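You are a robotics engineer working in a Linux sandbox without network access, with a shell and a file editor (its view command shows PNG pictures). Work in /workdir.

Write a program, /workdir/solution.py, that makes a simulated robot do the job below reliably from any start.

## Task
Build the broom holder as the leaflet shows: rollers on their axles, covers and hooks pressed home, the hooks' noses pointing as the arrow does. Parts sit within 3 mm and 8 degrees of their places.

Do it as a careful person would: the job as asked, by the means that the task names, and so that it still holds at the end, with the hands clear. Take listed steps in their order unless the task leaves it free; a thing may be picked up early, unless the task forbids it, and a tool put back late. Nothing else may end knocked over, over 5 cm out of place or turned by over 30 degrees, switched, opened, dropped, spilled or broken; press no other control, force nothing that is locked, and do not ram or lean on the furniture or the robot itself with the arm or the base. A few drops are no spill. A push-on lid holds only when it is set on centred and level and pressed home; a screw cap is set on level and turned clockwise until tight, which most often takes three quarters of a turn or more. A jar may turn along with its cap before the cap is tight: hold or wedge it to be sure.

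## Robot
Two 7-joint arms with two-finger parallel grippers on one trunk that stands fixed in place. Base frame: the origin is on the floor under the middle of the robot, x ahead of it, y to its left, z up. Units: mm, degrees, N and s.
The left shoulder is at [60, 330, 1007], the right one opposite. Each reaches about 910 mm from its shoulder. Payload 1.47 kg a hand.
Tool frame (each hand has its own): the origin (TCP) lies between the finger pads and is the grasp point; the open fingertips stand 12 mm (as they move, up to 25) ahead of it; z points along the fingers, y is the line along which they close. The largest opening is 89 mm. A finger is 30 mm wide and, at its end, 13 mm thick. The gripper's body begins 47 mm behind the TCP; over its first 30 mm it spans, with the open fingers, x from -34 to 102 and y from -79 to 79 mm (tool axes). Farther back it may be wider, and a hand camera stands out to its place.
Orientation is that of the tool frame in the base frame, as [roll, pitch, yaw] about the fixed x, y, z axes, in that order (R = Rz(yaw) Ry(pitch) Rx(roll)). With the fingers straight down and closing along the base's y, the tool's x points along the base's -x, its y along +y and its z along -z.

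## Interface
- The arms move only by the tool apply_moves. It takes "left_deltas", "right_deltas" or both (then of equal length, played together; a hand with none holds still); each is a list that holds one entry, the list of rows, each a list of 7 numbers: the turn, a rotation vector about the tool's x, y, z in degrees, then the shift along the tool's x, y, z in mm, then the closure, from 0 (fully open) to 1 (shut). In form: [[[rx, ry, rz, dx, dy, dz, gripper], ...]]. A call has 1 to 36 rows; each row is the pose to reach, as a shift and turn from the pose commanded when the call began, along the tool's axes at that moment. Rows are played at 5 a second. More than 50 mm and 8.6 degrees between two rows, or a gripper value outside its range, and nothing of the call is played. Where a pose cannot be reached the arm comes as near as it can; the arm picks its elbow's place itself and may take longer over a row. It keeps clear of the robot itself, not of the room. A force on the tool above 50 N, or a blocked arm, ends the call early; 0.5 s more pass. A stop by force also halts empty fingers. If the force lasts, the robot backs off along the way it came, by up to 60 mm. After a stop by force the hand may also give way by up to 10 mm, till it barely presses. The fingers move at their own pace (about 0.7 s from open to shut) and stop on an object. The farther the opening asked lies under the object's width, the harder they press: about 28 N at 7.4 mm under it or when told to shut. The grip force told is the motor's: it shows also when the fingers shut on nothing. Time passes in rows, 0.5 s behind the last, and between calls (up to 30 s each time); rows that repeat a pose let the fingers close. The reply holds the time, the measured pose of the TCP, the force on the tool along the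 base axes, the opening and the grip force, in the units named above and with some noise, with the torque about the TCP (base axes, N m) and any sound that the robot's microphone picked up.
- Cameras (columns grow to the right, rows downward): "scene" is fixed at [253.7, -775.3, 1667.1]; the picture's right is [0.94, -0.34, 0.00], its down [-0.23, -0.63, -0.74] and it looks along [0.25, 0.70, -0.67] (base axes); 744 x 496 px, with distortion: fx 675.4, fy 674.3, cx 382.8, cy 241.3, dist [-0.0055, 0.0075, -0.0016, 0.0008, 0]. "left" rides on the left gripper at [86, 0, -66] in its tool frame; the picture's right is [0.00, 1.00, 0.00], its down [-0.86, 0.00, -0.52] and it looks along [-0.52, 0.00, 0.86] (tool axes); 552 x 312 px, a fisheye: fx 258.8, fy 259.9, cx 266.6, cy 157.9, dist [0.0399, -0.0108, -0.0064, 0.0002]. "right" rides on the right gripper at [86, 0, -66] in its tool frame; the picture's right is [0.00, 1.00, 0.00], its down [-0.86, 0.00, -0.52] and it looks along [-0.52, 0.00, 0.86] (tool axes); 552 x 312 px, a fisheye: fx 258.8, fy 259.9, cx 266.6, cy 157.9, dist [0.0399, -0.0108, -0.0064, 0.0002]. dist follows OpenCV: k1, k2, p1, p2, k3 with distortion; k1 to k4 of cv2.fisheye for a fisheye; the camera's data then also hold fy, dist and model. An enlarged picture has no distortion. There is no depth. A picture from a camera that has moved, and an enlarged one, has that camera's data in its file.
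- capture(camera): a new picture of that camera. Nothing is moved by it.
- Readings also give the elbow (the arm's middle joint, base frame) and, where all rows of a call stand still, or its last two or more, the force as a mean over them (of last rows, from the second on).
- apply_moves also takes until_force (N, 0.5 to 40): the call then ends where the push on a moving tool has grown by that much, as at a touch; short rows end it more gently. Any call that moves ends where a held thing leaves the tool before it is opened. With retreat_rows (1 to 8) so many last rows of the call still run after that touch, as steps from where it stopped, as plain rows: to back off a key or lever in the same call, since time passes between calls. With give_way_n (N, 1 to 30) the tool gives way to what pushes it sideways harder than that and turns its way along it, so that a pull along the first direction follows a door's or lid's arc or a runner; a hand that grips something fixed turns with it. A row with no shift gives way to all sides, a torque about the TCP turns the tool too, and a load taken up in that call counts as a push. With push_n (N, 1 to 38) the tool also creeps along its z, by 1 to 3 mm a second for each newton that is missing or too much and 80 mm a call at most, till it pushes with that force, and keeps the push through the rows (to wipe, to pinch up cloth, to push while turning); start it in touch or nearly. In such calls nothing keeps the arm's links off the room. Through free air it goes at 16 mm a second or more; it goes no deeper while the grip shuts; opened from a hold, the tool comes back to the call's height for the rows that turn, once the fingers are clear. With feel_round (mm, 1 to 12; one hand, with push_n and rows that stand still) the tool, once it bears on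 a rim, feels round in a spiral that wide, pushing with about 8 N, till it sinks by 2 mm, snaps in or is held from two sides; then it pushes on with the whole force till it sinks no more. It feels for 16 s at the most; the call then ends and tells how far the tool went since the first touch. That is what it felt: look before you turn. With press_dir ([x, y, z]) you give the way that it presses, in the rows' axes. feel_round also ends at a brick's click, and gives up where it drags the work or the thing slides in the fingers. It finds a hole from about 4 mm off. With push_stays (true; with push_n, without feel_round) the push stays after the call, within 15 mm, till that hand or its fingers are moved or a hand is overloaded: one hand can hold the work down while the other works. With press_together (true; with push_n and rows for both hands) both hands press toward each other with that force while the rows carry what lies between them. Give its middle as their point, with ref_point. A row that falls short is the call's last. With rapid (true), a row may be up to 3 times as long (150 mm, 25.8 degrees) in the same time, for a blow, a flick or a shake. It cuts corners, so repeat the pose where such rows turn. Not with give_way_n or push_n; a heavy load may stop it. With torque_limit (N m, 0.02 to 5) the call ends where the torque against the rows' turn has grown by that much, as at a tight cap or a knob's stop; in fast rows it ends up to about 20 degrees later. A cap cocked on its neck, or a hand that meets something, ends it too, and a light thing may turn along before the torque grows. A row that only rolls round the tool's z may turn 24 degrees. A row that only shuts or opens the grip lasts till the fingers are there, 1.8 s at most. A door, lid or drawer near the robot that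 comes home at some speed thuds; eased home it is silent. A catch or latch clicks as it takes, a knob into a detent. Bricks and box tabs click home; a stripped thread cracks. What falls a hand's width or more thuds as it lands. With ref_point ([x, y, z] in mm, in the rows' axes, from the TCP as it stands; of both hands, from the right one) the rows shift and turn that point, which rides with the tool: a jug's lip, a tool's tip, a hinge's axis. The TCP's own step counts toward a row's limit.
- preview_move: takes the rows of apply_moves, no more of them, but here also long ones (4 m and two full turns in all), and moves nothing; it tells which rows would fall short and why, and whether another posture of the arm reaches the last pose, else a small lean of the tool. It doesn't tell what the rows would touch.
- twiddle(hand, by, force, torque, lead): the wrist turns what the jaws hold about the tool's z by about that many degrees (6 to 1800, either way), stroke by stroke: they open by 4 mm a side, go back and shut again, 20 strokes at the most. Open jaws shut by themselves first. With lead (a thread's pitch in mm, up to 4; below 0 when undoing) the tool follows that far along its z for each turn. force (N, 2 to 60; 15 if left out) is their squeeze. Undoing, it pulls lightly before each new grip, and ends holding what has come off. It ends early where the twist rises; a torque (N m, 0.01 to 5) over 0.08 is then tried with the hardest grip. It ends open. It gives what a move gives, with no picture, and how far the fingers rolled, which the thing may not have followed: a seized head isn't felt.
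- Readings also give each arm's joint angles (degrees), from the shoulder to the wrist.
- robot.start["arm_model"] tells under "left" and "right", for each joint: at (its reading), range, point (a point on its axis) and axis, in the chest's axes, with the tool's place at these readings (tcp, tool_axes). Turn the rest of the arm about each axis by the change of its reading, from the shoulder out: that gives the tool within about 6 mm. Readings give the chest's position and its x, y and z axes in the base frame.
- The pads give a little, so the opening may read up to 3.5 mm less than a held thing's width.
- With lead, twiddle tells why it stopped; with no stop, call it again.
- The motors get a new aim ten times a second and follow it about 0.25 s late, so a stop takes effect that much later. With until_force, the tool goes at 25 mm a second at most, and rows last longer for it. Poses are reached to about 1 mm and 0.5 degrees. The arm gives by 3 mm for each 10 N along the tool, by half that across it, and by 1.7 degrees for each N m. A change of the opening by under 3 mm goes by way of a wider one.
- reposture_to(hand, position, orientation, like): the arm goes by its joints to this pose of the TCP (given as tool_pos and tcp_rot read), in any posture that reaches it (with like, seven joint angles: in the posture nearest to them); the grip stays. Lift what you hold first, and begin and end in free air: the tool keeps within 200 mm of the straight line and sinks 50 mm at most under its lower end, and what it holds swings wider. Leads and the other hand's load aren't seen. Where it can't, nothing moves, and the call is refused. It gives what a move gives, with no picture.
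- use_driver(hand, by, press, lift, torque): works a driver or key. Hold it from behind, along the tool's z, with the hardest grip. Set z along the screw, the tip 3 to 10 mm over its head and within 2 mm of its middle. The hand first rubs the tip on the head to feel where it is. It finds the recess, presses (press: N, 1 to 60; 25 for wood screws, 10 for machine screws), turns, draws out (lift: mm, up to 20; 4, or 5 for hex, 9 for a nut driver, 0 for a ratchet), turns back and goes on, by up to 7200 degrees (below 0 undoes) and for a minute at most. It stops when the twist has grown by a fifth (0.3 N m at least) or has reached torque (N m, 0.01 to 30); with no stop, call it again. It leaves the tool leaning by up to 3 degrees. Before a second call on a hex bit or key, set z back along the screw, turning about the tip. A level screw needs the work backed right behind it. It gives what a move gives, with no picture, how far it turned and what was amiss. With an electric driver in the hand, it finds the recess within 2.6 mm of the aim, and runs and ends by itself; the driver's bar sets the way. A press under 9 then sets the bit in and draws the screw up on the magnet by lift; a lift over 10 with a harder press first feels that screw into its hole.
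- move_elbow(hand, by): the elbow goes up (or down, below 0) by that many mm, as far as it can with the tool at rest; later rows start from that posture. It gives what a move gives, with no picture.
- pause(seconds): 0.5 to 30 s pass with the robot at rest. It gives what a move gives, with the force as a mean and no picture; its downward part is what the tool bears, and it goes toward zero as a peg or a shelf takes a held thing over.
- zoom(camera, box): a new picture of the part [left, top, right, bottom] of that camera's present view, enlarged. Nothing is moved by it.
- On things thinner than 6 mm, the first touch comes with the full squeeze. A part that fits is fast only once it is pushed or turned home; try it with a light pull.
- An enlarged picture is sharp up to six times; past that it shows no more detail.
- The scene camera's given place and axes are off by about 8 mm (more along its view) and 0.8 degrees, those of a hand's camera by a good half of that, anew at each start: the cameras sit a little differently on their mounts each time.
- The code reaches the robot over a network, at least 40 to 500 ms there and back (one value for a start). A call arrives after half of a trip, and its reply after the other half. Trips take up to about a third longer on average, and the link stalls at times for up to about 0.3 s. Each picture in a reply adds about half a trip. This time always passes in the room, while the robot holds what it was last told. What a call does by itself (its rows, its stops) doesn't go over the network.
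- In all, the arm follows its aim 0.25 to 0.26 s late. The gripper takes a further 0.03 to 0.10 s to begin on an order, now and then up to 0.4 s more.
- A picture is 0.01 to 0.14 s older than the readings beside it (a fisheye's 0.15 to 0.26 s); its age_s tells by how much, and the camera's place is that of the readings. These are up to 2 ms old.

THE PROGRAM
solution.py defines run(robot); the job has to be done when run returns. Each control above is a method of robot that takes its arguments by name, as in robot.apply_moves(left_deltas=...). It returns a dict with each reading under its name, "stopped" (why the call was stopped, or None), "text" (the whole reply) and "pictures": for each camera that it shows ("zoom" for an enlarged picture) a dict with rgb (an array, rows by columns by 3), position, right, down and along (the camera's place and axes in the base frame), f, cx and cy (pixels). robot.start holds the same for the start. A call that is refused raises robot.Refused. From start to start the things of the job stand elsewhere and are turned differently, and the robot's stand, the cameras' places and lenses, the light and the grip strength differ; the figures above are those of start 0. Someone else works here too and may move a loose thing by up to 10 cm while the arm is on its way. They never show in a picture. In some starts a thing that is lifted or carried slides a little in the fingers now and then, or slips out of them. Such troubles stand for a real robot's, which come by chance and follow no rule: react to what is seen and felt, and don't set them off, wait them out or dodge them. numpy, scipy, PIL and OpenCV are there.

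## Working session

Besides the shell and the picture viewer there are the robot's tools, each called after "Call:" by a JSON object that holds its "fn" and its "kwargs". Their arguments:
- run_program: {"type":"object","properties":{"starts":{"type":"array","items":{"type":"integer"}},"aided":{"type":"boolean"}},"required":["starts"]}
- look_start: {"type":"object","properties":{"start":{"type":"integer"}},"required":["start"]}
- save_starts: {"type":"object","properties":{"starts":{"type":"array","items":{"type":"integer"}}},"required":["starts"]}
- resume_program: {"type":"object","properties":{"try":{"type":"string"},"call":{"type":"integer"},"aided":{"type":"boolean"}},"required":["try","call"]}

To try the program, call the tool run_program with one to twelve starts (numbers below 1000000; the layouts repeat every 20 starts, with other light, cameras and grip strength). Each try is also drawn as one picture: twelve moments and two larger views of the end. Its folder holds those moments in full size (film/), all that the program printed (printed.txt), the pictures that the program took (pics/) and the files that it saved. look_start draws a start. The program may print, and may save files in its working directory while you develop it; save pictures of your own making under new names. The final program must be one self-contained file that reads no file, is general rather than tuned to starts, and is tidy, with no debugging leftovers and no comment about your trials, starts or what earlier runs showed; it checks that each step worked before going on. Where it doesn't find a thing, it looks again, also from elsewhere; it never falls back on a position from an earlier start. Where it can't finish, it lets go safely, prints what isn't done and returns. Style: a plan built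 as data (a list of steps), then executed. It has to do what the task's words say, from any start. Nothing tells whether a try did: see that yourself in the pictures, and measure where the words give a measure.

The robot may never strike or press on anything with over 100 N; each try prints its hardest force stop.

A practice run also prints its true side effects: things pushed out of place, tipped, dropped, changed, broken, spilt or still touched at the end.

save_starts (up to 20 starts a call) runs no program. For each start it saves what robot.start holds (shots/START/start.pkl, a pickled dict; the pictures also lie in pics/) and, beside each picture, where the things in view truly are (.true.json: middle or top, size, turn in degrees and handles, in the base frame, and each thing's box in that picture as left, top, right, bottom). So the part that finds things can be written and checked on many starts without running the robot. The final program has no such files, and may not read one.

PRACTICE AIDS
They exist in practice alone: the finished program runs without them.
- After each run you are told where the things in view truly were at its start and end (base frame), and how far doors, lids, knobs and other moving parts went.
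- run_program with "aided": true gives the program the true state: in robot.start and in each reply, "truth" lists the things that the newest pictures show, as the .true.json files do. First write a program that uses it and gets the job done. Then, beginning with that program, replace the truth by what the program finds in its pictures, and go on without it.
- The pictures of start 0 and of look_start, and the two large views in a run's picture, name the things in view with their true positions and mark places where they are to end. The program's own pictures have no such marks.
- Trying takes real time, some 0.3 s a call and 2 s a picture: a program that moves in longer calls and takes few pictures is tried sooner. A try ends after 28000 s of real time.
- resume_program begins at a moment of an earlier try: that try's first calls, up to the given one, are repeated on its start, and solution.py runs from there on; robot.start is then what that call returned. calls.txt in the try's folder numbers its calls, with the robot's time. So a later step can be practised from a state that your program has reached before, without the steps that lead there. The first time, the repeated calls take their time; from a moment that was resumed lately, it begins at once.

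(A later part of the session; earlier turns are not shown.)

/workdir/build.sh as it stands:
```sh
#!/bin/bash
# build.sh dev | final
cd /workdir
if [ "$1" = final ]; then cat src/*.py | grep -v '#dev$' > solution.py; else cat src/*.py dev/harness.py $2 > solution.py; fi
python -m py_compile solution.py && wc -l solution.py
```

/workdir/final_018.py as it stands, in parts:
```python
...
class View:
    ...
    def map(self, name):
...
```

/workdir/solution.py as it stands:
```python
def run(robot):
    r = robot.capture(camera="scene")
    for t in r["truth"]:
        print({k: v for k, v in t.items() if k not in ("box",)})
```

Call:
{"fn": "resume_program", "kwargs": {"try": "018_start206", "call": 350, "aided": true}}

```text
start 206: the program ran to its end; ended at 870 s after 1 calls; force stops 0; side effects: none; picture: runs/019_start206/film.png
truly, at the start (base frame, mm): orange roller middle [708.0, 142.0, 773.0], turned -62.0 degrees; orange roller middle [546.0, -65.0, 773.0], turned -175.0 degrees; green roller cover middle [783.0, 184.0, 756.0], turned 102.0 degrees; green roller cover middle [574.0, 23.0, 768.0], turned 162.0 degrees; green hook middle [625.0, -191.0, 769.0], turned -161.0 degrees; green hook middle [542.0, -151.0, 769.0], turned -151.0 degrees; green hook middle [636.0, -388.0, 769.0], turned 21.0 degrees
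truly, at the end (base frame, mm): orange roller middle [697.0, 24.0, 781.0], turned -78.0 degrees; orange roller middle [699.0, -109.0, 781.0], turned 150.0 degrees; green roller cover middle [698.0, 14.0, 794.0], turned -89.0 degrees; green roller cover middle [681.0, -96.0, 790.0], turned -74.0 degrees; green hook middle [625.0, -183.0, 769.0], turned -160.0 degrees; green hook middle [673.0, 138.0, 773.0], turned 90.0 degrees; green hook middle [636.0, -388.0, 769.0], turned 21.0 degrees
{'name': 'orange roller', 'centre': [697.0, 24.0, 781.0], 'size': [25.0, 25.0, 22.0], 'yaw': -78.0, 'tilt': 0, 'foot_top_z': [770.0, 792.0]}
{'name': 'orange roller', 'centre': [699.0, -109.0, 781.0], 'size': [25.0, 25.0, 22.0], 'yaw': 150.0, 'tilt': 0, 'foot_top_z': [770.0, 792.0]}
{'name': 'green roller cover', 'centre': [698.0, 14.0, 794.0], 'size': [41.0, 46.0, 19.0], 'yaw': -89.0, 'tilt': 3, 'foot_top_z': [784.0, 805.0]}
{'name': 'green roller cover', 'centre': [681.0, -96.0, 790.0], 'size': [41.0, 46.0, 19.0], 'yaw': -74.0, 'tilt': 57, 'foot_top_z': [765.0, 814.0]}
{'name': 'green hook', 'centre': [625.0, -183.0, 769.0], 'size': [14.0, 28.0, 49.0], 'yaw': -160.0, 'tilt': 92, 'foot_top_z': [761.0, 776.0]}
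{'name': 'green hook', 'centre': [673.0, 138.0, 773.0], 'size': [14.0, 28.0, 49.0], 'yaw': 90.0, 'tilt': 102, 'foot_top_z': [760.0, 786.0]}
{'name': 'green hook', 'centre': [636.0, -388.0, 769.0], 'size': [14.0, 28.0, 49.0], 'yaw': 21.0, 'tilt': 92, 'foot_top_z': [761.0, 776.0]}
```

```bash
cd /workdir; cp final_018.py solution.py; cmp solution.py runs/018_start206/solution.py && echo same
cat > dev/endcheck.py <<'E'
"""usage: paste the 'truly, at the end' lines on stdin; fits the rail's pose to the parts and prints what is left"""
import sys, re, numpy as np, itertools
NOM = {'orange roller': [(8, 53.5, 781), (8, -78.5, 781)], 'green roller cover': [(8, 44.5, 794.3), (8, -87.5, 794.3)], 'green hook': [(-18.7, 124, 796.3), (-18.7, 0, 796.3), (-18.7, -124, 796.3)]}
for line in sys.stdin:
    if not line.strip(): continue
    got, nom, yaw = [], [], []
    for name, seats in NOM.items():
        rows = sorted([tuple(map(float, m)) for m in re.findall(name + r' middle \[(\S+), (\S+), (\S+)\], turned (\S+) ', line)], key=lambda r: -r[1])
        assert len(rows) == len(seats), (name, line[:20])
        got += [r[:3] for r in rows]; nom += seats; yaw += [r[3] + 90 for r in rows if 'orange' not in name]
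    got, nom = np.array(got), np.array(nom)
    A = np.vstack([np.c_[np.ones(7), np.zeros(7), -nom[:, 1]], np.c_[np.zeros(7), np.ones(7), nom[:, 0]]]); b = (got - nom)[:, :2].T.ravel()
    w = np.tile([1, 1, 1, 1, .3, .3, .3], 2); x = np.linalg.lstsq(A * w[:, None], b * w, rcond=None)[0]
    r = np.c_[(b - A @ x).reshape(2, 7).T, (got - nom)[:, 2]]
    print(line[:4], 'rail', x[:2].round(1), round(np.degrees(x[2]), 1), 'worst mm', np.linalg.norm(r, axis=1).max().round(1), 'worst dz', np.abs(r[:, 2]).max().round(1), 'worst turn', np.abs(yaw).max())
E
```

```text
same
```

Call:
{"fn": "run_program", "kwargs": {"starts": [208,209,210,211,212,213,214,215]}}

```text
start 208: the program ran to its end; ended at 1052 s after 416 calls; force stops 0; side effects: none; picture: runs/020_start208/film.png
truly, at the start (base frame, mm): orange roller middle [541.0, 154.0, 773.0], turned 71.0 degrees; orange roller middle [726.0, 109.0, 762.0], turned -86.0 degrees; green roller cover middle [571.0, 366.0, 757.0], turned -46.0 degrees; green roller cover middle [487.0, 343.0, 763.0], turned 7.0 degrees; green hook middle [680.0, -275.0, 769.0], turned 89.0 degrees; green hook middle [557.0, -429.0, 757.0], turned -99.0 degrees; green hook middle [478.0, -96.0, 765.0], turned 0.0 degrees; holder kit board middle [595.0, -30.0, 763.0], turned -90.0 degrees; holder rail middle [640.0, -30.0, 778.0], turned -90.0 degrees
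truly, at the end (base frame, mm): orange roller middle [646.0, 21.0, 781.0], turned 164.0 degrees; orange roller middle [646.0, -111.0, 781.0], turned 137.0 degrees; green roller cover middle [647.0, -120.0, 795.0], turned -91.0 degrees; green roller cover middle [647.0, 12.0, 795.0], turned -91.0 degrees; green hook middle [620.0, -33.0, 797.0], turned -90.0 degrees; green hook middle [619.0, -157.0, 797.0], turned -90.0 degrees; green hook middle [620.0, 91.0, 796.0], turned -90.0 degrees; bell foot middle [732.0, 421.0, 781.0], turned -91.0 degrees; white post middle [735.0, 310.0, 759.0], turned -178.0 degrees

start 209: the program ran to its end; ended at 806 s after 382 calls; force stops 0; side effects: none; picture: runs/020_start209/film.png
truly, at the start (base frame, mm): orange roller middle [636.0, 247.0, 773.0], turned -109.0 degrees; orange roller middle [639.0, 356.0, 766.0], turned -61.0 degrees; green roller cover middle [634.0, 91.0, 768.0], turned 172.0 degrees; green roller cover middle [583.0, -52.0, 764.0], turned -82.0 degrees; green hook middle [657.0, -100.0, 769.0], turned -177.0 degrees; green hook middle [779.0, -417.0, 761.0], turned -19.0 degrees; green hook middle [665.0, -402.0, 768.0], turned 23.0 degrees; holder kit board middle [695.0, -30.0, 763.0], turned -90.0 degrees
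truly, at the end (base frame, mm): orange roller middle [749.0, -108.0, 781.0], turned -112.0 degrees; orange roller middle [749.0, 24.0, 781.0], turned 149.0 degrees; green roller cover middle [749.0, 15.0, 794.0], turned -90.0 degrees; green roller cover middle [749.0, -117.0, 794.0], turned -91.0 degrees; green hook middle [722.0, 94.0, 797.0], turned -91.0 degrees; green hook middle [722.0, -154.0, 796.0], turned -93.0 degrees; green hook middle [722.0, -30.0, 796.0], turned -88.0 degrees

start 210: the program ran to its end; ended at 923 s after 417 calls; force stops 0; side effects: none; picture: runs/020_start210/film.png
truly, at the start (base frame, mm): orange roller middle [515.0, 181.0, 773.0], turned 68.0 degrees; orange roller middle [470.0, -42.0, 773.0], turned -9.0 degrees; green roller cover middle [512.0, 74.0, 768.0], turned 159.0 degrees; green roller cover middle [676.0, 64.0, 760.0], turned 91.0 degrees; green hook middle [510.0, -194.0, 769.0], turned 82.0 degrees; green hook middle [650.0, -263.0, 769.0], turned -90.0 degrees; green hook middle [516.0, -368.0, 769.0], turned 166.0 degrees; holder kit board middle [545.0, -30.0, 763.0], turned -90.0 degrees; holder rail middle [590.0, -30.0, 778.0], turned -90.0 degrees; holder leaflet middle [801.0, -236.0, 883.0], turned -83.0 degrees; white post middle [685.0, 310.0, 759.0], turned -178.0 degrees; cream foot middle [791.0, 149.0, 762.0], turned -69.0 degrees; cream foot middle [785.0, 188.0, 762.0], turned -28.0 degrees; front white basket middle [826.0, 182.0, 777.0], turned -93.0 degrees
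truly, at the end (base frame, mm): orange roller middle [597.0, 25.0, 781.0], turned 139.0 degrees; orange roller middle [599.0, -107.0, 781.0], turned 173.0 degrees; green roller cover middle [598.0, 15.0, 794.0], turned -90.0 degrees; green roller cover middle [599.0, -117.0, 794.0], turned -89.0 degrees; green hook middle [570.0, 95.0, 796.0], turned -90.0 degrees; green hook middle [571.0, -29.0, 796.0], turned -87.0 degrees; green hook middle [573.0, -153.0, 796.0], turned -90.0 degrees; bell foot middle [682.0, 421.0, 781.0], turned -91.0 degrees; white post middle [685.0, 310.0, 759.0], turned -178.0 degrees; footed beige basket middle [771.0, 562.0, 792.0], turned -91.0 degrees; bell foot middle [687.0, 706.0, 781.0], turned -91.0 degrees
the right hook pressed home: the part is not in the fingers

start 211: the program ran to its end; ended at 991 s after 473 calls; force stops 0; side effects: none; picture: runs/020_start211/film.png
truly, at the start (base frame, mm): orange roller middle [622.0, 321.0, 773.0], turned -179.0 degrees; orange roller middle [664.0, 483.0, 773.0], turned 86.0 degrees; green roller cover middle [610.0, 377.0, 768.0], turned 171.0 degrees; green roller cover middle [528.0, 463.0, 763.0], turned -18.0 degrees; green hook middle [575.0, 90.0, 769.0], turned 103.0 degrees; green hook middle [564.0, -132.0, 769.0], turned -13.0 degrees; green hook middle [620.0, -286.0, 757.0], turned -100.0 degrees
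truly, at the end (base frame, mm): orange roller middle [699.0, 43.0, 781.0], turned 146.0 degrees; orange roller middle [698.0, 174.0, 781.0], turned 87.0 degrees; green roller cover middle [698.0, 165.0, 795.0], turned -90.0 degrees; green roller cover middle [699.0, 33.0, 795.0], turned -90.0 degrees; green hook middle [671.0, 245.0, 796.0], turned -89.0 degrees; green hook middle [671.0, 121.0, 797.0], turned -91.0 degrees; green hook middle [672.0, -3.0, 797.0], turned -89.0 degrees
the right cover pressed home: no cover is found that can be picked

start 212: the program ran to its end; ended at 955 s after 452 calls; force stops 0; side effects: none; picture: runs/020_start212/film.png
truly, at the start (base frame, mm): orange roller middle [634.0, 243.0, 773.0], turned 87.0 degrees; orange roller middle [630.0, 347.0, 773.0], turned 171.0 degrees; green roller cover middle [745.0, 453.0, 761.0], turned 46.0 degrees; green roller cover middle [779.0, 189.0, 761.0], turned 35.0 degrees; green hook middle [579.0, -245.0, 769.0], turned -157.0 degrees; green hook middle [633.0, -309.0, 774.0], turned -29.0 degrees; green hook middle [618.0, 10.0, 771.0], turned 11.0 degrees; holder kit board middle [645.0, 70.0, 763.0], turned -90.0 degrees
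truly, at the end (base frame, mm): orange roller middle [699.0, -9.0, 781.0], turned 101.0 degrees; orange roller middle [697.0, 123.0, 781.0], turned -87.0 degrees; green roller cover middle [699.0, -18.0, 794.0], turned -90.0 degrees; green roller cover middle [698.0, 114.0, 794.0], turned -90.0 degrees; green hook middle [671.0, 69.0, 796.0], turned -90.0 degrees; green hook middle [672.0, -55.0, 796.0], turned -90.0 degrees; green hook middle [670.0, 193.0, 797.0], turned -90.0 degrees
the left hook pressed home: there is no free way for the right hand
the middle hook pressed home: the part is not in the fingers

start 213: the program ran to its end; ended at 1157 s after 502 calls; force stops 0; side effects: none; picture: runs/020_start213/film.png
truly, at the start (base frame, mm): orange roller middle [496.0, 142.0, 773.0], turned -180.0 degrees; orange roller middle [613.0, 308.0, 761.0], turned 28.0 degrees; green roller cover middle [690.0, 94.0, 768.0], turned -89.0 degrees; green roller cover middle [481.0, 235.0, 763.0], turned -9.0 degrees; green hook middle [531.0, -207.0, 769.0], turned -174.0 degrees; green hook middle [497.0, -230.0, 769.0], turned 0.0 degrees; green hook middle [699.0, -245.0, 769.0], turned -73.0 degrees; holder kit board middle [595.0, -80.0, 763.0], turned -90.0 degrees; holder rail middle [640.0, -80.0, 778.0], turned -90.0 degrees; white post middle [735.0, 260.0, 759.0], turned -178.0 degrees
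truly, at the end (base frame, mm): orange roller middle [648.0, -157.0, 781.0], turned -50.0 degrees; orange roller middle [648.0, -25.0, 781.0], turned 37.0 degrees; green roller cover middle [647.0, -167.0, 794.0], turned -90.0 degrees; green roller cover middle [648.0, -35.0, 794.0], turned -90.0 degrees; green hook middle [621.0, -80.0, 796.0], turned -95.0 degrees; green hook middle [621.0, 45.0, 796.0], turned -89.0 degrees; green hook middle [620.0, -203.0, 797.0], turned -90.0 degrees; bell foot middle [732.0, 371.0, 781.0], turned -91.0 degrees
the right roller on its axle: the part is no longer where it was
the left cover pressed home: the part is not in the fingers
the right hook pressed home: there is no free way for the left hand

start 214: the program ran to its end; ended at 970 s after 423 calls; force stops 0; side effects: none; picture: runs/020_start214/film.png
truly, at the start (base frame, mm): orange roller middle [595.0, 466.0, 761.0], turned -177.0 degrees; orange roller middle [525.0, 476.0, 761.0], turned 177.0 degrees; green roller cover middle [482.0, 221.0, 763.0], turned -74.0 degrees; green roller cover middle [485.0, 416.0, 763.0], turned -3.0 degrees; green hook middle [527.0, -59.0, 769.0], turned 15.0 degrees; green hook middle [571.0, -89.0, 769.0], turned -1.0 degrees; green hook middle [531.0, -275.0, 769.0], turned 100.0 degrees; holder kit board middle [595.0, 70.0, 763.0], turned -90.0 degrees; holder rail middle [640.0, 70.0, 778.0], turned -90.0 degrees; white post middle [735.0, 410.0, 759.0], turned -178.0 degrees
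truly, at the end (base frame, mm): orange roller middle [648.0, 125.0, 781.0], turned -3.0 degrees; orange roller middle [647.0, -8.0, 781.0], turned -140.0 degrees; green roller cover middle [647.0, -17.0, 794.0], turned -91.0 degrees; green roller cover middle [648.0, 115.0, 795.0], turned -91.0 degrees; green hook middle [621.0, 71.0, 796.0], turned -91.0 degrees; green hook middle [622.0, 194.0, 796.0], turned -93.0 degrees; green hook middle [619.0, -53.0, 797.0], turned -92.0 degrees; bell foot middle [732.0, 521.0, 781.0], turned -91.0 degrees; white post middle [735.0, 410.0, 759.0], turned -178.0 degrees
the left roller on its axle: the part is not in the fingers

start 215: the program ran to its end; ended at 1045 s after 464 calls; force stops 0; side effects: none; picture: runs/020_start215/film.png
truly, at the start (base frame, mm): orange roller middle [663.0, -40.0, 773.0], turned -166.0 degrees; orange roller middle [635.0, 257.0, 773.0], turned 46.0 degrees; green roller cover middle [592.0, 325.0, 766.0], turned -95.0 degrees; green roller cover middle [609.0, 24.0, 768.0], turned -167.0 degrees; green hook middle [778.0, -347.0, 768.0], turned -87.0 degrees; green hook middle [672.0, -244.0, 769.0], turned -49.0 degrees; green hook middle [662.0, -327.0, 769.0], turned -11.0 degrees; work light head middle [328.0, -886.0, 1452.0], turned to 12.8 degrees (shut -20.0, open 70.0)
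truly, at the end (base frame, mm): orange roller middle [747.0, -109.0, 781.0], turned 170.0 degrees; orange roller middle [747.0, 23.0, 781.0], turned -77.0 degrees; green roller cover middle [746.0, 13.0, 795.0], turned -90.0 degrees; green roller cover middle [747.0, -119.0, 794.0], turned -91.0 degrees; green hook middle [720.0, -155.0, 796.0], turned -90.0 degrees; green hook middle [720.0, 93.0, 797.0], turned -89.0 degrees; green hook middle [719.0, -32.0, 797.0], turned -90.0 degrees
truly, parts that move: work light head turns from -20 (shut) to 70 (open) degrees: 12.8 at the start, 12.8 to 12.8 on the way, 12.8 at the end
the right roller on its axle: the part is no longer where it was
```

Call:
{"fn": "run_program", "kwargs": {"starts": [216,217,218,219,31341,4248,555013,98762]}}

```text
start 216: the program ran to its end; ended at 1139 s after 466 calls; force stops 0; side effects: none; picture: runs/021_start216/film.png
truly, at the start (base frame, mm): orange roller middle [506.0, 319.0, 762.0], turned -173.0 degrees; orange roller middle [443.0, -173.0, 773.0], turned 36.0 degrees; green roller cover middle [457.0, 62.0, 768.0], turned 143.0 degrees; green roller cover middle [470.0, 180.0, 768.0], turned 172.0 degrees; green hook middle [482.0, -340.0, 769.0], turned -52.0 degrees; green hook middle [612.0, -323.0, 769.0], turned -126.0 degrees; green hook middle [531.0, -442.0, 769.0], turned 90.0 degrees; holder kit board middle [545.0, -80.0, 763.0], turned -90.0 degrees; holder rail middle [590.0, -80.0, 778.0], turned -90.0 degrees; white post middle [685.0, 260.0, 759.0], turned -178.0 degrees; cream foot middle [785.0, 138.0, 762.0], turned -28.0 degrees; cream foot middle [791.0, 99.0, 762.0], turned -69.0 degrees; bell foot middle [682.0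, 371.0, 781.0], turned -91.0 degrees
truly, at the end (base frame, mm): orange roller middle [598.0, -27.0, 781.0], turned -56.0 degrees; orange roller middle [597.0, -159.0, 781.0], turned -94.0 degrees; green roller cover middle [597.0, -169.0, 794.0], turned -90.0 degrees; green roller cover middle [598.0, -37.0, 795.0], turned -90.0 degrees; green hook middle [571.0, -81.0, 796.0], turned -90.0 degrees; green hook middle [572.0, 43.0, 797.0], turned -89.0 degrees; green hook middle [570.0, -205.0, 797.0], turned -88.0 degrees; bell foot middle [682.0, 371.0, 781.0], turned -91.0 degrees; white post middle [685.0, 260.0, 759.0], turned -178.0 degrees; bell foot middle [687.0, 656.0, 781.0], turned -91.0 degrees; footed beige basket middle [771.0, 512.0, 792.0], turned -91.0 degrees
the middle hook pressed home: the part is not seen well in the fingers
the middle hook pressed home: the part is not in the fingers

start 217: the program ran to its end; ended at 839 s after 343 calls; force stops 0; side effects: none; picture: runs/021_start217/film.png
truly, at the start (base frame, mm): orange roller middle [462.0, 107.0, 773.0], turned 39.0 degrees; orange roller middle [465.0, 323.0, 773.0], turned -95.0 degrees; green roller cover middle [498.0, 393.0, 768.0], turned 40.0 degrees; green roller cover middle [672.0, 369.0, 770.0], turned -154.0 degrees; green hook middle [465.0, -47.0, 769.0], turned -112.0 degrees; green hook middle [525.0, -271.0, 769.0], turned 144.0 degrees; green hook middle [521.0, -104.0, 769.0], turned 91.0 degrees; holder kit board middle [545.0, 70.0, 763.0], turned -90.0 degrees; holder rail middle [590.0, 70.0, 778.0], turned -90.0 degrees; holder leaflet middle [799.0, -142.0, 883.0], turned -96.0 degrees
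truly, at the end (base frame, mm): orange roller middle [597.0, -7.0, 781.0], turned 179.0 degrees; orange roller middle [597.0, 125.0, 781.0], turned -154.0 degrees; green roller cover middle [597.0, 115.0, 794.0], turned -90.0 degrees; green roller cover middle [598.0, -17.0, 794.0], turned -91.0 degrees; green hook middle [570.0, 195.0, 797.0], turned -91.0 degrees; green hook middle [570.0, -53.0, 797.0], turned -90.0 degrees; green hook middle [571.0, 71.0, 797.0], turned -90.0 degrees; bell foot middle [682.0, 521.0, 781.0], turned -91.0 degrees; white post middle [685.0, 410.0, 759.0], turned -178.0 degrees

start 218: the program ran to its end; ended at 965 s after 419 calls; force stops 0; side effects: none; picture: runs/021_start218/film.png
truly, at the start (base frame, mm): orange roller middle [622.0, 392.0, 773.0], turned -54.0 degrees; orange roller middle [589.0, 82.0, 773.0], turned -53.0 degrees; green roller cover middle [736.0, 326.0, 768.0], turned 174.0 degrees; green roller cover middle [543.0, 175.0, 766.0], turned 99.0 degrees; green hook middle [589.0, -140.0, 769.0], turned 19.0 degrees; green hook middle [554.0, -64.0, 769.0], turned 115.0 degrees; green hook middle [597.0, -206.0, 769.0], turned -65.0 degrees; holder kit board middle [645.0, 120.0, 763.0], turned -90.0 degrees
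truly, at the end (base frame, mm): orange roller middle [698.0, 175.0, 781.0], turned -120.0 degrees; orange roller middle [699.0, 43.0, 781.0], turned -48.0 degrees; green roller cover middle [698.0, 165.0, 794.0], turned -90.0 degrees; green roller cover middle [699.0, 33.0, 794.0], turned -89.0 degrees; green hook middle [672.0, 121.0, 796.0], turned -89.0 degrees; green hook middle [671.0, 245.0, 796.0], turned -89.0 degrees; green hook middle [673.0, -3.0, 796.0], turned -91.0 degrees
the left roller on its axle: the part is no longer where it was
the middle hook pressed home: there is no free way for the right hand

start 219: the program ran to its end; ended at 991 s after 408 calls; force stops 0; side effects: none; picture: runs/021_start219/film.png
truly, at the start (base frame, mm): orange roller middle [535.0, 195.0, 773.0], turned -161.0 degrees; orange roller middle [496.0, 12.0, 773.0], turned 45.0 degrees; green roller cover middle [481.0, 316.0, 762.0], turned 167.0 degrees; green roller cover middle [506.0, 442.0, 763.0], turned -17.0 degrees; green hook middle [555.0, -226.0, 769.0], turned 30.0 degrees; green hook middle [557.0, 63.0, 769.0], turned -100.0 degrees; green hook middle [582.0, -157.0, 769.0], turned 25.0 degrees; white post middle [735.0, 410.0, 759.0], turned -178.0 degrees; bell foot middle [732.0, 521.0, 781.0], turned -91.0 degrees; holder rail middle [640.0, 70.0, 778.0], turned -90.0 degrees; holder kit board middle [595.0, 70.0, 763.0], turned -90.0 degrees; cream foot middle [835.0, 288.0, 762.0], turned -28.0 degrees; cream foot middle [841.0, 250.0, 762.0], turned -69.0 degrees; front white basket middle [875.0, 282.0, 777.0], turned -93.0 degrees; cream foot middle [909.0, 233.0, 762.0], turned 6.0 degrees
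truly, at the end (base frame, mm): orange roller middle [648.0, 125.0, 781.0], turned 102.0 degrees; orange roller middle [647.0, -7.0, 781.0], turned -8.0 degrees; green roller cover middle [647.0, -17.0, 795.0], turned -91.0 degrees; green roller cover middle [648.0, 115.0, 794.0], turned -91.0 degrees; green hook middle [620.0, -53.0, 797.0], turned -90.0 degrees; green hook middle [622.0, 195.0, 796.0], turned -91.0 degrees; green hook middle [621.0, 71.0, 796.0], turned -91.0 degrees; bell foot middle [732.0, 521.0, 781.0], turned -91.0 degrees; white post middle [735.0, 410.0, 759.0], turned -178.0 degrees
the left roller on its axle: the part is no longer where it was

start 31341: the program ran to its end; ended at 1088 s after 479 calls; force stops 0; side effects: none; picture: runs/021_start31341/film.png
truly, at the start (base frame, mm): orange roller middle [738.0, 372.0, 773.0], turned -179.0 degrees; orange roller middle [722.0, 286.0, 773.0], turned -119.0 degrees; green roller cover middle [533.0, 287.0, 763.0], turned -68.0 degrees; green roller cover middle [558.0, 417.0, 756.0], turned 146.0 degrees; green hook middle [558.0, -197.0, 769.0], turned 34.0 degrees; green hook middle [614.0, -31.0, 769.0], turned 88.0 degrees; green hook middle [719.0, -315.0, 769.0], turned -123.0 degrees; holder kit board middle [645.0, 20.0, 763.0], turned -90.0 degrees; holder rail middle [690.0, 20.0, 778.0], turned -90.0 degrees
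truly, at the end (base frame, mm): orange roller middle [699.0, -58.0, 781.0], turned 32.0 degrees; orange roller middle [698.0, 74.0, 781.0], turned -129.0 degrees; green roller cover middle [699.0, -67.0, 795.0], turned -90.0 degrees; green roller cover middle [699.0, 65.0, 795.0], turned -90.0 degrees; green hook middle [672.0, 21.0, 796.0], turned -88.0 degrees; green hook middle [671.0, 144.0, 797.0], turned -90.0 degrees; green hook middle [673.0, -103.0, 796.0], turned -87.0 degrees; bell foot middle [782.0, 471.0, 781.0], turned -91.0 degrees
the left roller on its axle: the part is not in the fingers
the left cover pressed home: the fingers do not close on the part as they should

start 4248: the program ran to its end; ended at 1068 s after 463 calls; force stops 0; side effects: none; picture: runs/021_start4248/film.png
truly, at the start (base frame, mm): orange roller middle [541.0, 154.0, 773.0], turned 72.0 degrees; orange roller middle [726.0, 109.0, 762.0], turned -86.0 degrees; green roller cover middle [571.0, 366.0, 757.0], turned -46.0 degrees; green roller cover middle [487.0, 343.0, 763.0], turned 7.0 degrees; green hook middle [680.0, -275.0, 769.0], turned 89.0 degrees; green hook middle [557.0, -429.0, 757.0], turned -99.0 degrees; green hook middle [478.0, -96.0, 765.0], turned 0.0 degrees; holder kit board middle [595.0, -30.0, 763.0], turned -90.0 degrees; holder rail middle [640.0, -30.0, 778.0], turned -90.0 degrees; white post middle [735.0, 310.0, 759.0], turned -178.0 degrees; bell foot middle [732.0, 421.0, 781.0], turned -91.0 degrees; cream foot middle [835.0, 188.0, 762.0], turned -28.0 degrees; holder leaflet middle [848.0, -206.0, 883.0], turned -91.0 degrees; cream foot middle [841.0, 150.0, 762.0], turned -69.0 degrees
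truly, at the end (base frame, mm): orange roller middle [648.0, 25.0, 781.0], turned 179.0 degrees; orange roller middle [648.0, -107.0, 781.0], turned -31.0 degrees; green roller cover middle [649.0, -117.0, 794.0], turned -90.0 degrees; green roller cover middle [648.0, 15.0, 794.0], turned -89.0 degrees; green hook middle [622.0, -30.0, 796.0], turned -90.0 degrees; green hook middle [623.0, -153.0, 796.0], turned -89.0 degrees; green hook middle [621.0, 94.0, 796.0], turned -91.0 degrees; bell foot middle [732.0, 421.0, 781.0], turned -91.0 degrees; white post middle [735.0, 310.0, 759.0], turned -178.0 degrees
the middle hook pressed home: the part is no longer where it was

start 555013: the program ran to its end; ended at 846 s after 369 calls; force stops 0; side effects: none; picture: runs/021_start555013/film.png
truly, at the start (base frame, mm): orange roller middle [496.0, 142.0, 773.0], turned -180.0 degrees; orange roller middle [613.0, 308.0, 761.0], turned 28.0 degrees; green roller cover middle [690.0, 94.0, 768.0], turned -89.0 degrees; green roller cover middle [481.0, 235.0, 763.0], turned -9.0 degrees; green hook middle [531.0, -207.0, 769.0], turned -174.0 degrees; green hook middle [497.0, -230.0, 769.0], turned 0.0 degrees; green hook middle [699.0, -245.0, 769.0], turned -73.0 degrees; holder kit board middle [595.0, -80.0, 763.0], turned -90.0 degrees; holder rail middle [640.0, -80.0, 778.0], turned -90.0 degrees; white post middle [735.0, 260.0, 759.0], turned -178.0 degrees; bell foot middle [732.0, 371.0, 781.0], turned -91.0 degrees
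truly, at the end (base frame, mm): orange roller middle [649.0, -157.0, 781.0], turned -169.0 degrees; orange roller middle [648.0, -25.0, 781.0], turned 42.0 degrees; green roller cover middle [649.0, -167.0, 794.0], turned -90.0 degrees; green roller cover middle [648.0, -35.0, 794.0], turned -89.0 degrees; green hook middle [620.0, -79.0, 798.0], turned -90.0 degrees; green hook middle [623.0, -203.0, 797.0], turned -89.0 degrees; green hook middle [621.0, 45.0, 797.0], turned -89.0 degrees; bell foot middle [732.0, 371.0, 781.0], turned -91.0 degrees

start 98762: the program ran to its end; ended at 862 s after 397 calls; force stops 0; side effects: none; picture: runs/021_start98762/film.png
truly, at the start (base frame, mm): orange roller middle [623.0, 295.0, 773.0], turned 72.0 degrees; orange roller middle [771.0, 260.0, 766.0], turned -103.0 degrees; green roller cover middle [538.0, 464.0, 768.0], turned -148.0 degrees; green roller cover middle [792.0, 353.0, 765.0], turned -55.0 degrees; green hook middle [536.0, 98.0, 769.0], turned -132.0 degrees; green hook middle [738.0, -175.0, 769.0], turned -29.0 degrees; green hook middle [613.0, -67.0, 769.0], turned -133.0 degrees
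truly, at the end (base frame, mm): orange roller middle [698.0, 175.0, 781.0], turned -6.0 degrees; orange roller middle [699.0, 43.0, 781.0], turned 146.0 degrees; green roller cover middle [698.0, 165.0, 794.0], turned -90.0 degrees; green roller cover middle [699.0, 33.0, 794.0], turned -90.0 degrees; green hook middle [671.0, 244.0, 797.0], turned -90.0 degrees; green hook middle [673.0, -4.0, 796.0], turned -90.0 degrees; green hook middle [671.0, 120.0, 797.0], turned -90.0 degrees
```

```bash
cd /workdir; python - <<'E' | python dev/endcheck.py
D = {
200: "648 75 781 0;649 -58 781 0|649 -67 795 -90;648 65 794 -90|621 145 797 -90;622 -103 796 -88;622 20 796 -91",
201: "698 75 781 0;699 -58 781 0|699 -67 794 -90;698 65 794 -90|671 21 796 -89;671 145 797 -91;672 -103 796 -87",
202: "698 175 781 0;698 43 781 0|698 165 795 -90;698 33 794 -89|670 245 797 -92;671 -3 796 -88;671 121 797 -90",
203: "648 -8 781 0;647 124 781 0|647 114 795 -89;648 -18 795 -89|621 -55 796 -88;620 69 796 -88;619 193 796 -90",
204: "648 24 781 0;649 -108 781 0|648 15 794 -90;648 -117 795 -89|622 -154 796 -87;621 -30 796 -89;620 94 796 -91",
205: "648 -26 781 0;648 -158 781 0|649 -167 794 -91;648 -35 794 -89|622 -204 796 -90;621 44 796 -89;622 -80 796 -91",
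206: "698 25 781 0;699 -107 781 0|698 15 794 -90;699 -117 794 -90|672 -29 797 -90;671 95 796 -90;674 -153 796 -88",
207: "648 125 781 0;648 -7 781 0|648 -17 795 -91;648 115 795 -90|621 71 796 -88;621 195 797 -92;620 -53 797 -91",
208: "646 21 781 0;646 -111 781 0|647 -120 795 -91;647 12 795 -91|620 -33 797 -90;619 -157 797 -90;620 91 796 -90",
209: "749 -108 781 0;749 24 781 0|749 15 794 -90;749 -117 794 -91|722 94 797 -91;722 -154 796 -93;722 -30 796 -88",
210: "597 25 781 0;599 -107 781 0|598 15 794 -90;599 -117 794 -89|570 95 796 -90;571 -29 796 -87;573 -153 796 -90",
211: "699 43 781 0;698 174 781 0|698 165 795 -90;699 33 795 -90|671 245 796 -89;671 121 797 -91;672 -3 797 -89",
212: "699 -9 781 0;697 123 781 0|699 -18 794 -90;698 114 794 -90|671 69 796 -90;672 -55 796 -90;670 193 797 -90",
213: "648 -157 781 0;648 -25 781 0|647 -167 794 -90;648 -35 794 -90|621 -80 796 -95;621 45 796 -89;620 -203 797 -90",
214: "648 125 781 0;647 -8 781 0|647 -17 794 -91;648 115 795 -91|621 71 796 -91;622 194 796 -93;619 -53 797 -92",
215: "747 -109 781 0;747 23 781 0|746 13 795 -90;747 -119 794 -91|720 -155 796 -90;720 93 797 -89;719 -32 797 -90",
216: "598 -27 781 0;597 -159 781 0|597 -169 794 -90;598 -37 795 -90|571 -81 796 -90;572 43 797 -89;570 -205 797 -88",
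217: "597 -7 781 0;597 125 781 0|597 115 794 -90;598 -17 794 -91|570 195 797 -91;570 -53 797 -90;571 71 797 -90",
218: "698 175 781 0;699 43 781 0|698 165 794 -90;699 33 794 -89|672 121 796 -89;671 245 796 -89;673 -3 796 -91",
219: "648 125 781 0;647 -7 781 0|647 -17 795 -91;648 115 794 -91|620 -53 797 -90;622 195 796 -91;621 71 796 -91",
3134: "699 -58 781 0;698 74 781 0|699 -67 795 -90;699 65 795 -90|672 21 796 -88;671 144 797 -90;673 -103 796 -87",
4248: "648 25 781 0;648 -107 781 0|649 -117 794 -90;648 15 794 -89|622 -30 796 -90;623 -153 796 -89;621 94 796 -91",
5550: "649 -157 781 0;648 -25 781 0|649 -167 794 -90;648 -35 794 -89|620 -79 798 -90;623 -203 797 -89;621 45 797 -89",
9876: "698 175 781 0;699 43 781 0|698 165 794 -90;699 33 794 -90|671 244 797 -90;673 -4 796 -90;671 120 797 -90"}
for k, v in D.items():
    print(k, '', *[f"{n} middle [{p.split()[0]}, {p.split()[1]}, {p.split()[2]}], turned {p.split()[3]} degrees;" for n, g in zip(('orange roller', 'green roller cover', 'green hook'), v.split('|')) for p in g.split(';')])
E
ls runs/021_start555013/pics | grep png | tail -32 | tr '\n' ' '; sed -n '275,369p' runs/021_start555013/calls.txt | awk '{printf "%s:%s:%s ", $1,$2,substr($4,1,1)}'; echo; grep -h "^# felt\|^# pressed" runs/01[457]_*/log.txt | awk '{print $2,$3}' | sort | uniq -c
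```

```text
200  rail [640.4  20.7] 0.4 worst mm 0.8 worst dz 0.7 worst turn 2.0
201  rail [690.4  20.7] 0.4 worst mm 0.8 worst dz 0.7 worst turn 3.0
202  rail [689.9 121. ] 0.0 worst mm 1.4 worst dz 0.7 worst turn 2.0
203  rail [639.3  69.9] 0.5 worst mm 1.0 worst dz 0.7 worst turn 2.0
204  rail [640.1 -29.6] 0.2 worst mm 1.0 worst dz 0.7 worst turn 3.0
205  rail [640.2 -79.6] 0.2 worst mm 0.7 worst dz 0.3 worst turn 1.0
206  rail [690.4 -29.1] 0.5 worst mm 1.4 worst dz 0.7 worst turn 2.0
207  rail [640.  71.] -0.0 worst mm 1.4 worst dz 0.7 worst turn 2.0
208  rail [638.5 -32.5] 0.0 worst mm 1.2 worst dz 0.7 worst turn 1.0
209  rail [741.  -29.5] 0.0 worst mm 0.9 worst dz 0.7 worst turn 3.0
210  rail [590.1 -29.1] 0.7 worst mm 0.8 worst dz 0.3 worst turn 3.0
211  rail [690.4 120.7] 0.4 worst mm 1.0 worst dz 0.7 worst turn 1.0
212  rail [690.   69.4] 0.6 worst mm 0.8 worst dz 0.7 worst turn 0.0
213  rail [639.8 -79. ] -0.2 worst mm 1.1 worst dz 0.7 worst turn 5.0
214  rail [639.6  70.8] -0.5 worst mm 1.2 worst dz 0.7 worst turn 3.0
215  rail [738.7 -31. ] 0.2 worst mm 1.5 worst dz 0.7 worst turn 1.0
216  rail [589.6 -81. ] -0.4 worst mm 0.9 worst dz 0.7 worst turn 2.0
217  rail [589.2  71. ] 0.2 worst mm 1.2 worst dz 0.7 worst turn 1.0
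218  rail [690.4 121. ] 0.4 worst mm 0.6 worst dz 0.3 worst turn 1.0
219  rail [639.6  71. ] -0.4 worst mm 0.9 worst dz 0.7 worst turn 1.0
3134 rail [690.7  20.5] 0.3 worst mm 0.9 worst dz 0.7 worst turn 3.0
4248 rail [640.2 -29.1] 0.3 worst mm 1.0 worst dz 0.3 worst turn 1.0
5550 rail [640.3 -79. ] 0.4 worst mm 2.4 worst dz 1.7 worst turn 1.0
9876 rail [690.4 120.9] 0.5 worst mm 1.2 worst dz 0.7 worst turn 0.0
295_zoom.png 304_zoom.png 306_zoom.png 309_zoom.png 312_zoom.png 314_zoom.png 316_zoom.png 319_zoom.png 327_zoom.png 330_zoom.png 332_zoom.png 334_zoom.png 343_zoom.png 345_zoom.png 347_zoom.png 357_zoom.png 359_zoom.png 361_zoom.png 366_zoom.png 368_zoom.png 370_zoom.png 373_zoom.png 381_zoom.png 383_zoom.png 385_zoom.png 387_zoom.png 396_zoom.png 398_zoom.png 400_zoom.png 410_zoom.png 412_zoom.png 414_zoom.png 275:620.1:a 276:620.2:z 277:621.7:a 278:623.9:a 279:625.0:a 280:627.0:a 281:628.6:a 282:632.4:a 283:633.9:m 284:634.0:z 285:638.3:a 286:639.9:m 287:639.9:z 288:642.9:a 289:643.0:z 290:646.9:a 291:647.0:z 292:648.5:a 293:650.6:a 294:652.4:a 295:654.2:a 296:655.8:a 297:659.9:a 298:666.9:a 299:667.0:z 300:671.4:a 301:671.4:z 302:674.9:a 303:674.9:z 304:680.1:a 305:681.3:a 306:683.2:a 307:696.0:a 308:697.8:a 309:699.4:a 310:702.7:a 311:704.0:m 312:704.1:z 313:707.2:a 314:707.3:z 315:709.8:a 316:709.9:z 317:714.8:a 318:716.2:m 319:720.4:r 320:723.2:a 321:723.3:z 322:727.0:a 323:727.1:z 324:729.2:a 325:729.3:z 326:745.5:a 327:745.6:z 328:747.1:a 329:749.3:a 330:750.5:a 331:752.3:a 332:753.6:a 333:757.5:a 334:758.8:m 335:758.9:z 336:763.5:a 337:763.6:z 338:766.7:a 339:766.8:z 340:769.9:a 341:770.0:z 342:771.5:a 343:773.7:a 344:775.5:a 345:777.2:a 346:778.8:a 347:782.3:a 348:789.2:a 349:789.3:z 350:794.0:a 351:794.1:z 352:797.0:a 353:797.1:z 354:800.4:a 355:801.6:a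 356:803.7:a 357:817.5:a 358:819.3:a 359:820.9:a 360:827.0:a 361:831.2:a 362:831.2:z 363:833.5:a 364:833.6:z 365:838.1:a 366:838.2:z 367:840.3:a 368:845.2:a 369:846.4:m 
      3 felt 0
     88 felt 1
      7 pressed 1
```

View /workdir/runs/021_start555013/film.png

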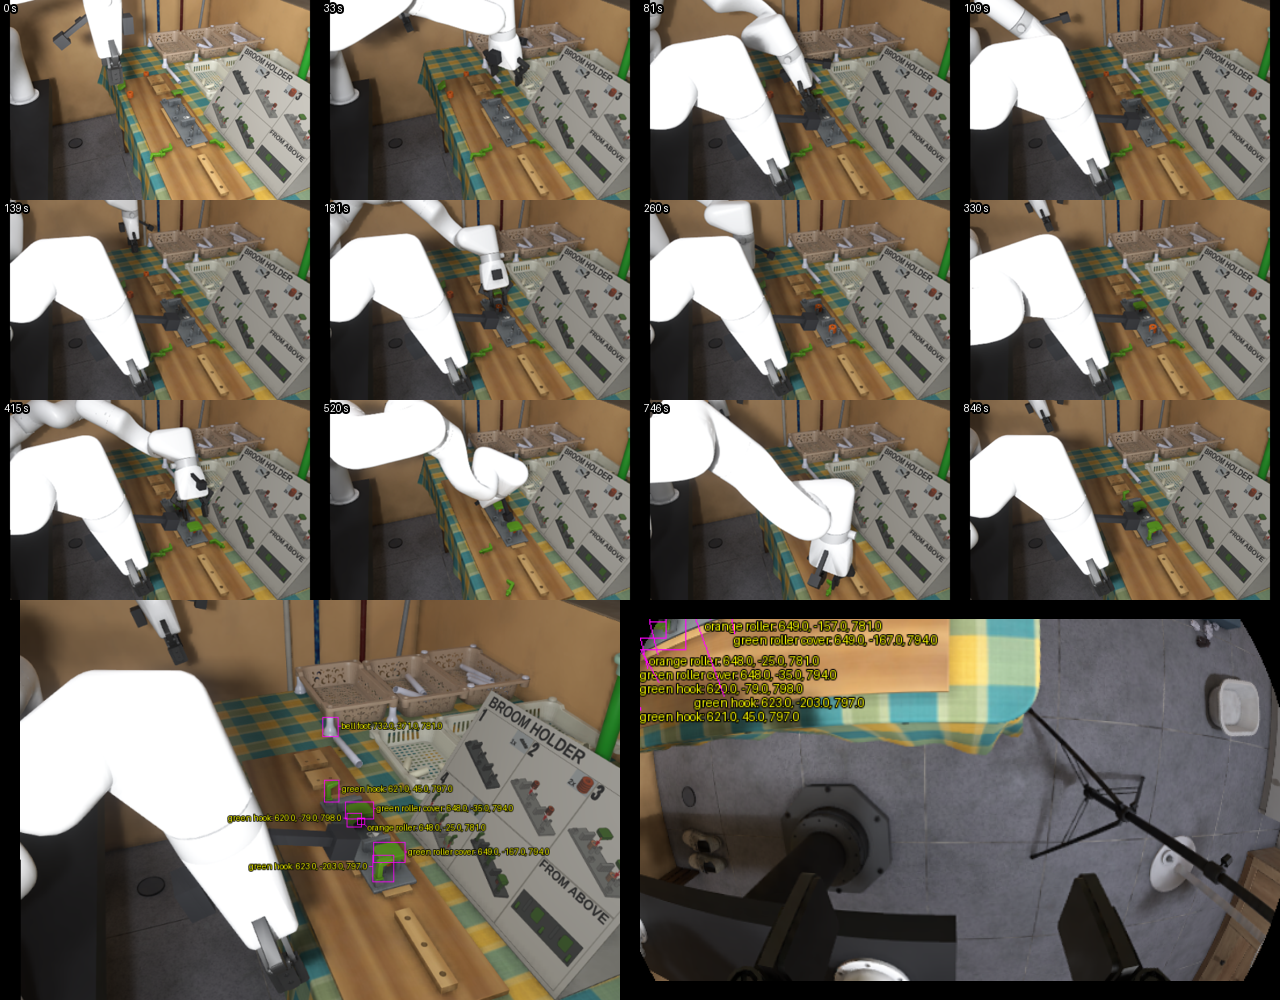

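```bash
cd /workdir; ./build.sh dev
```

```text
1693 solution.py
```

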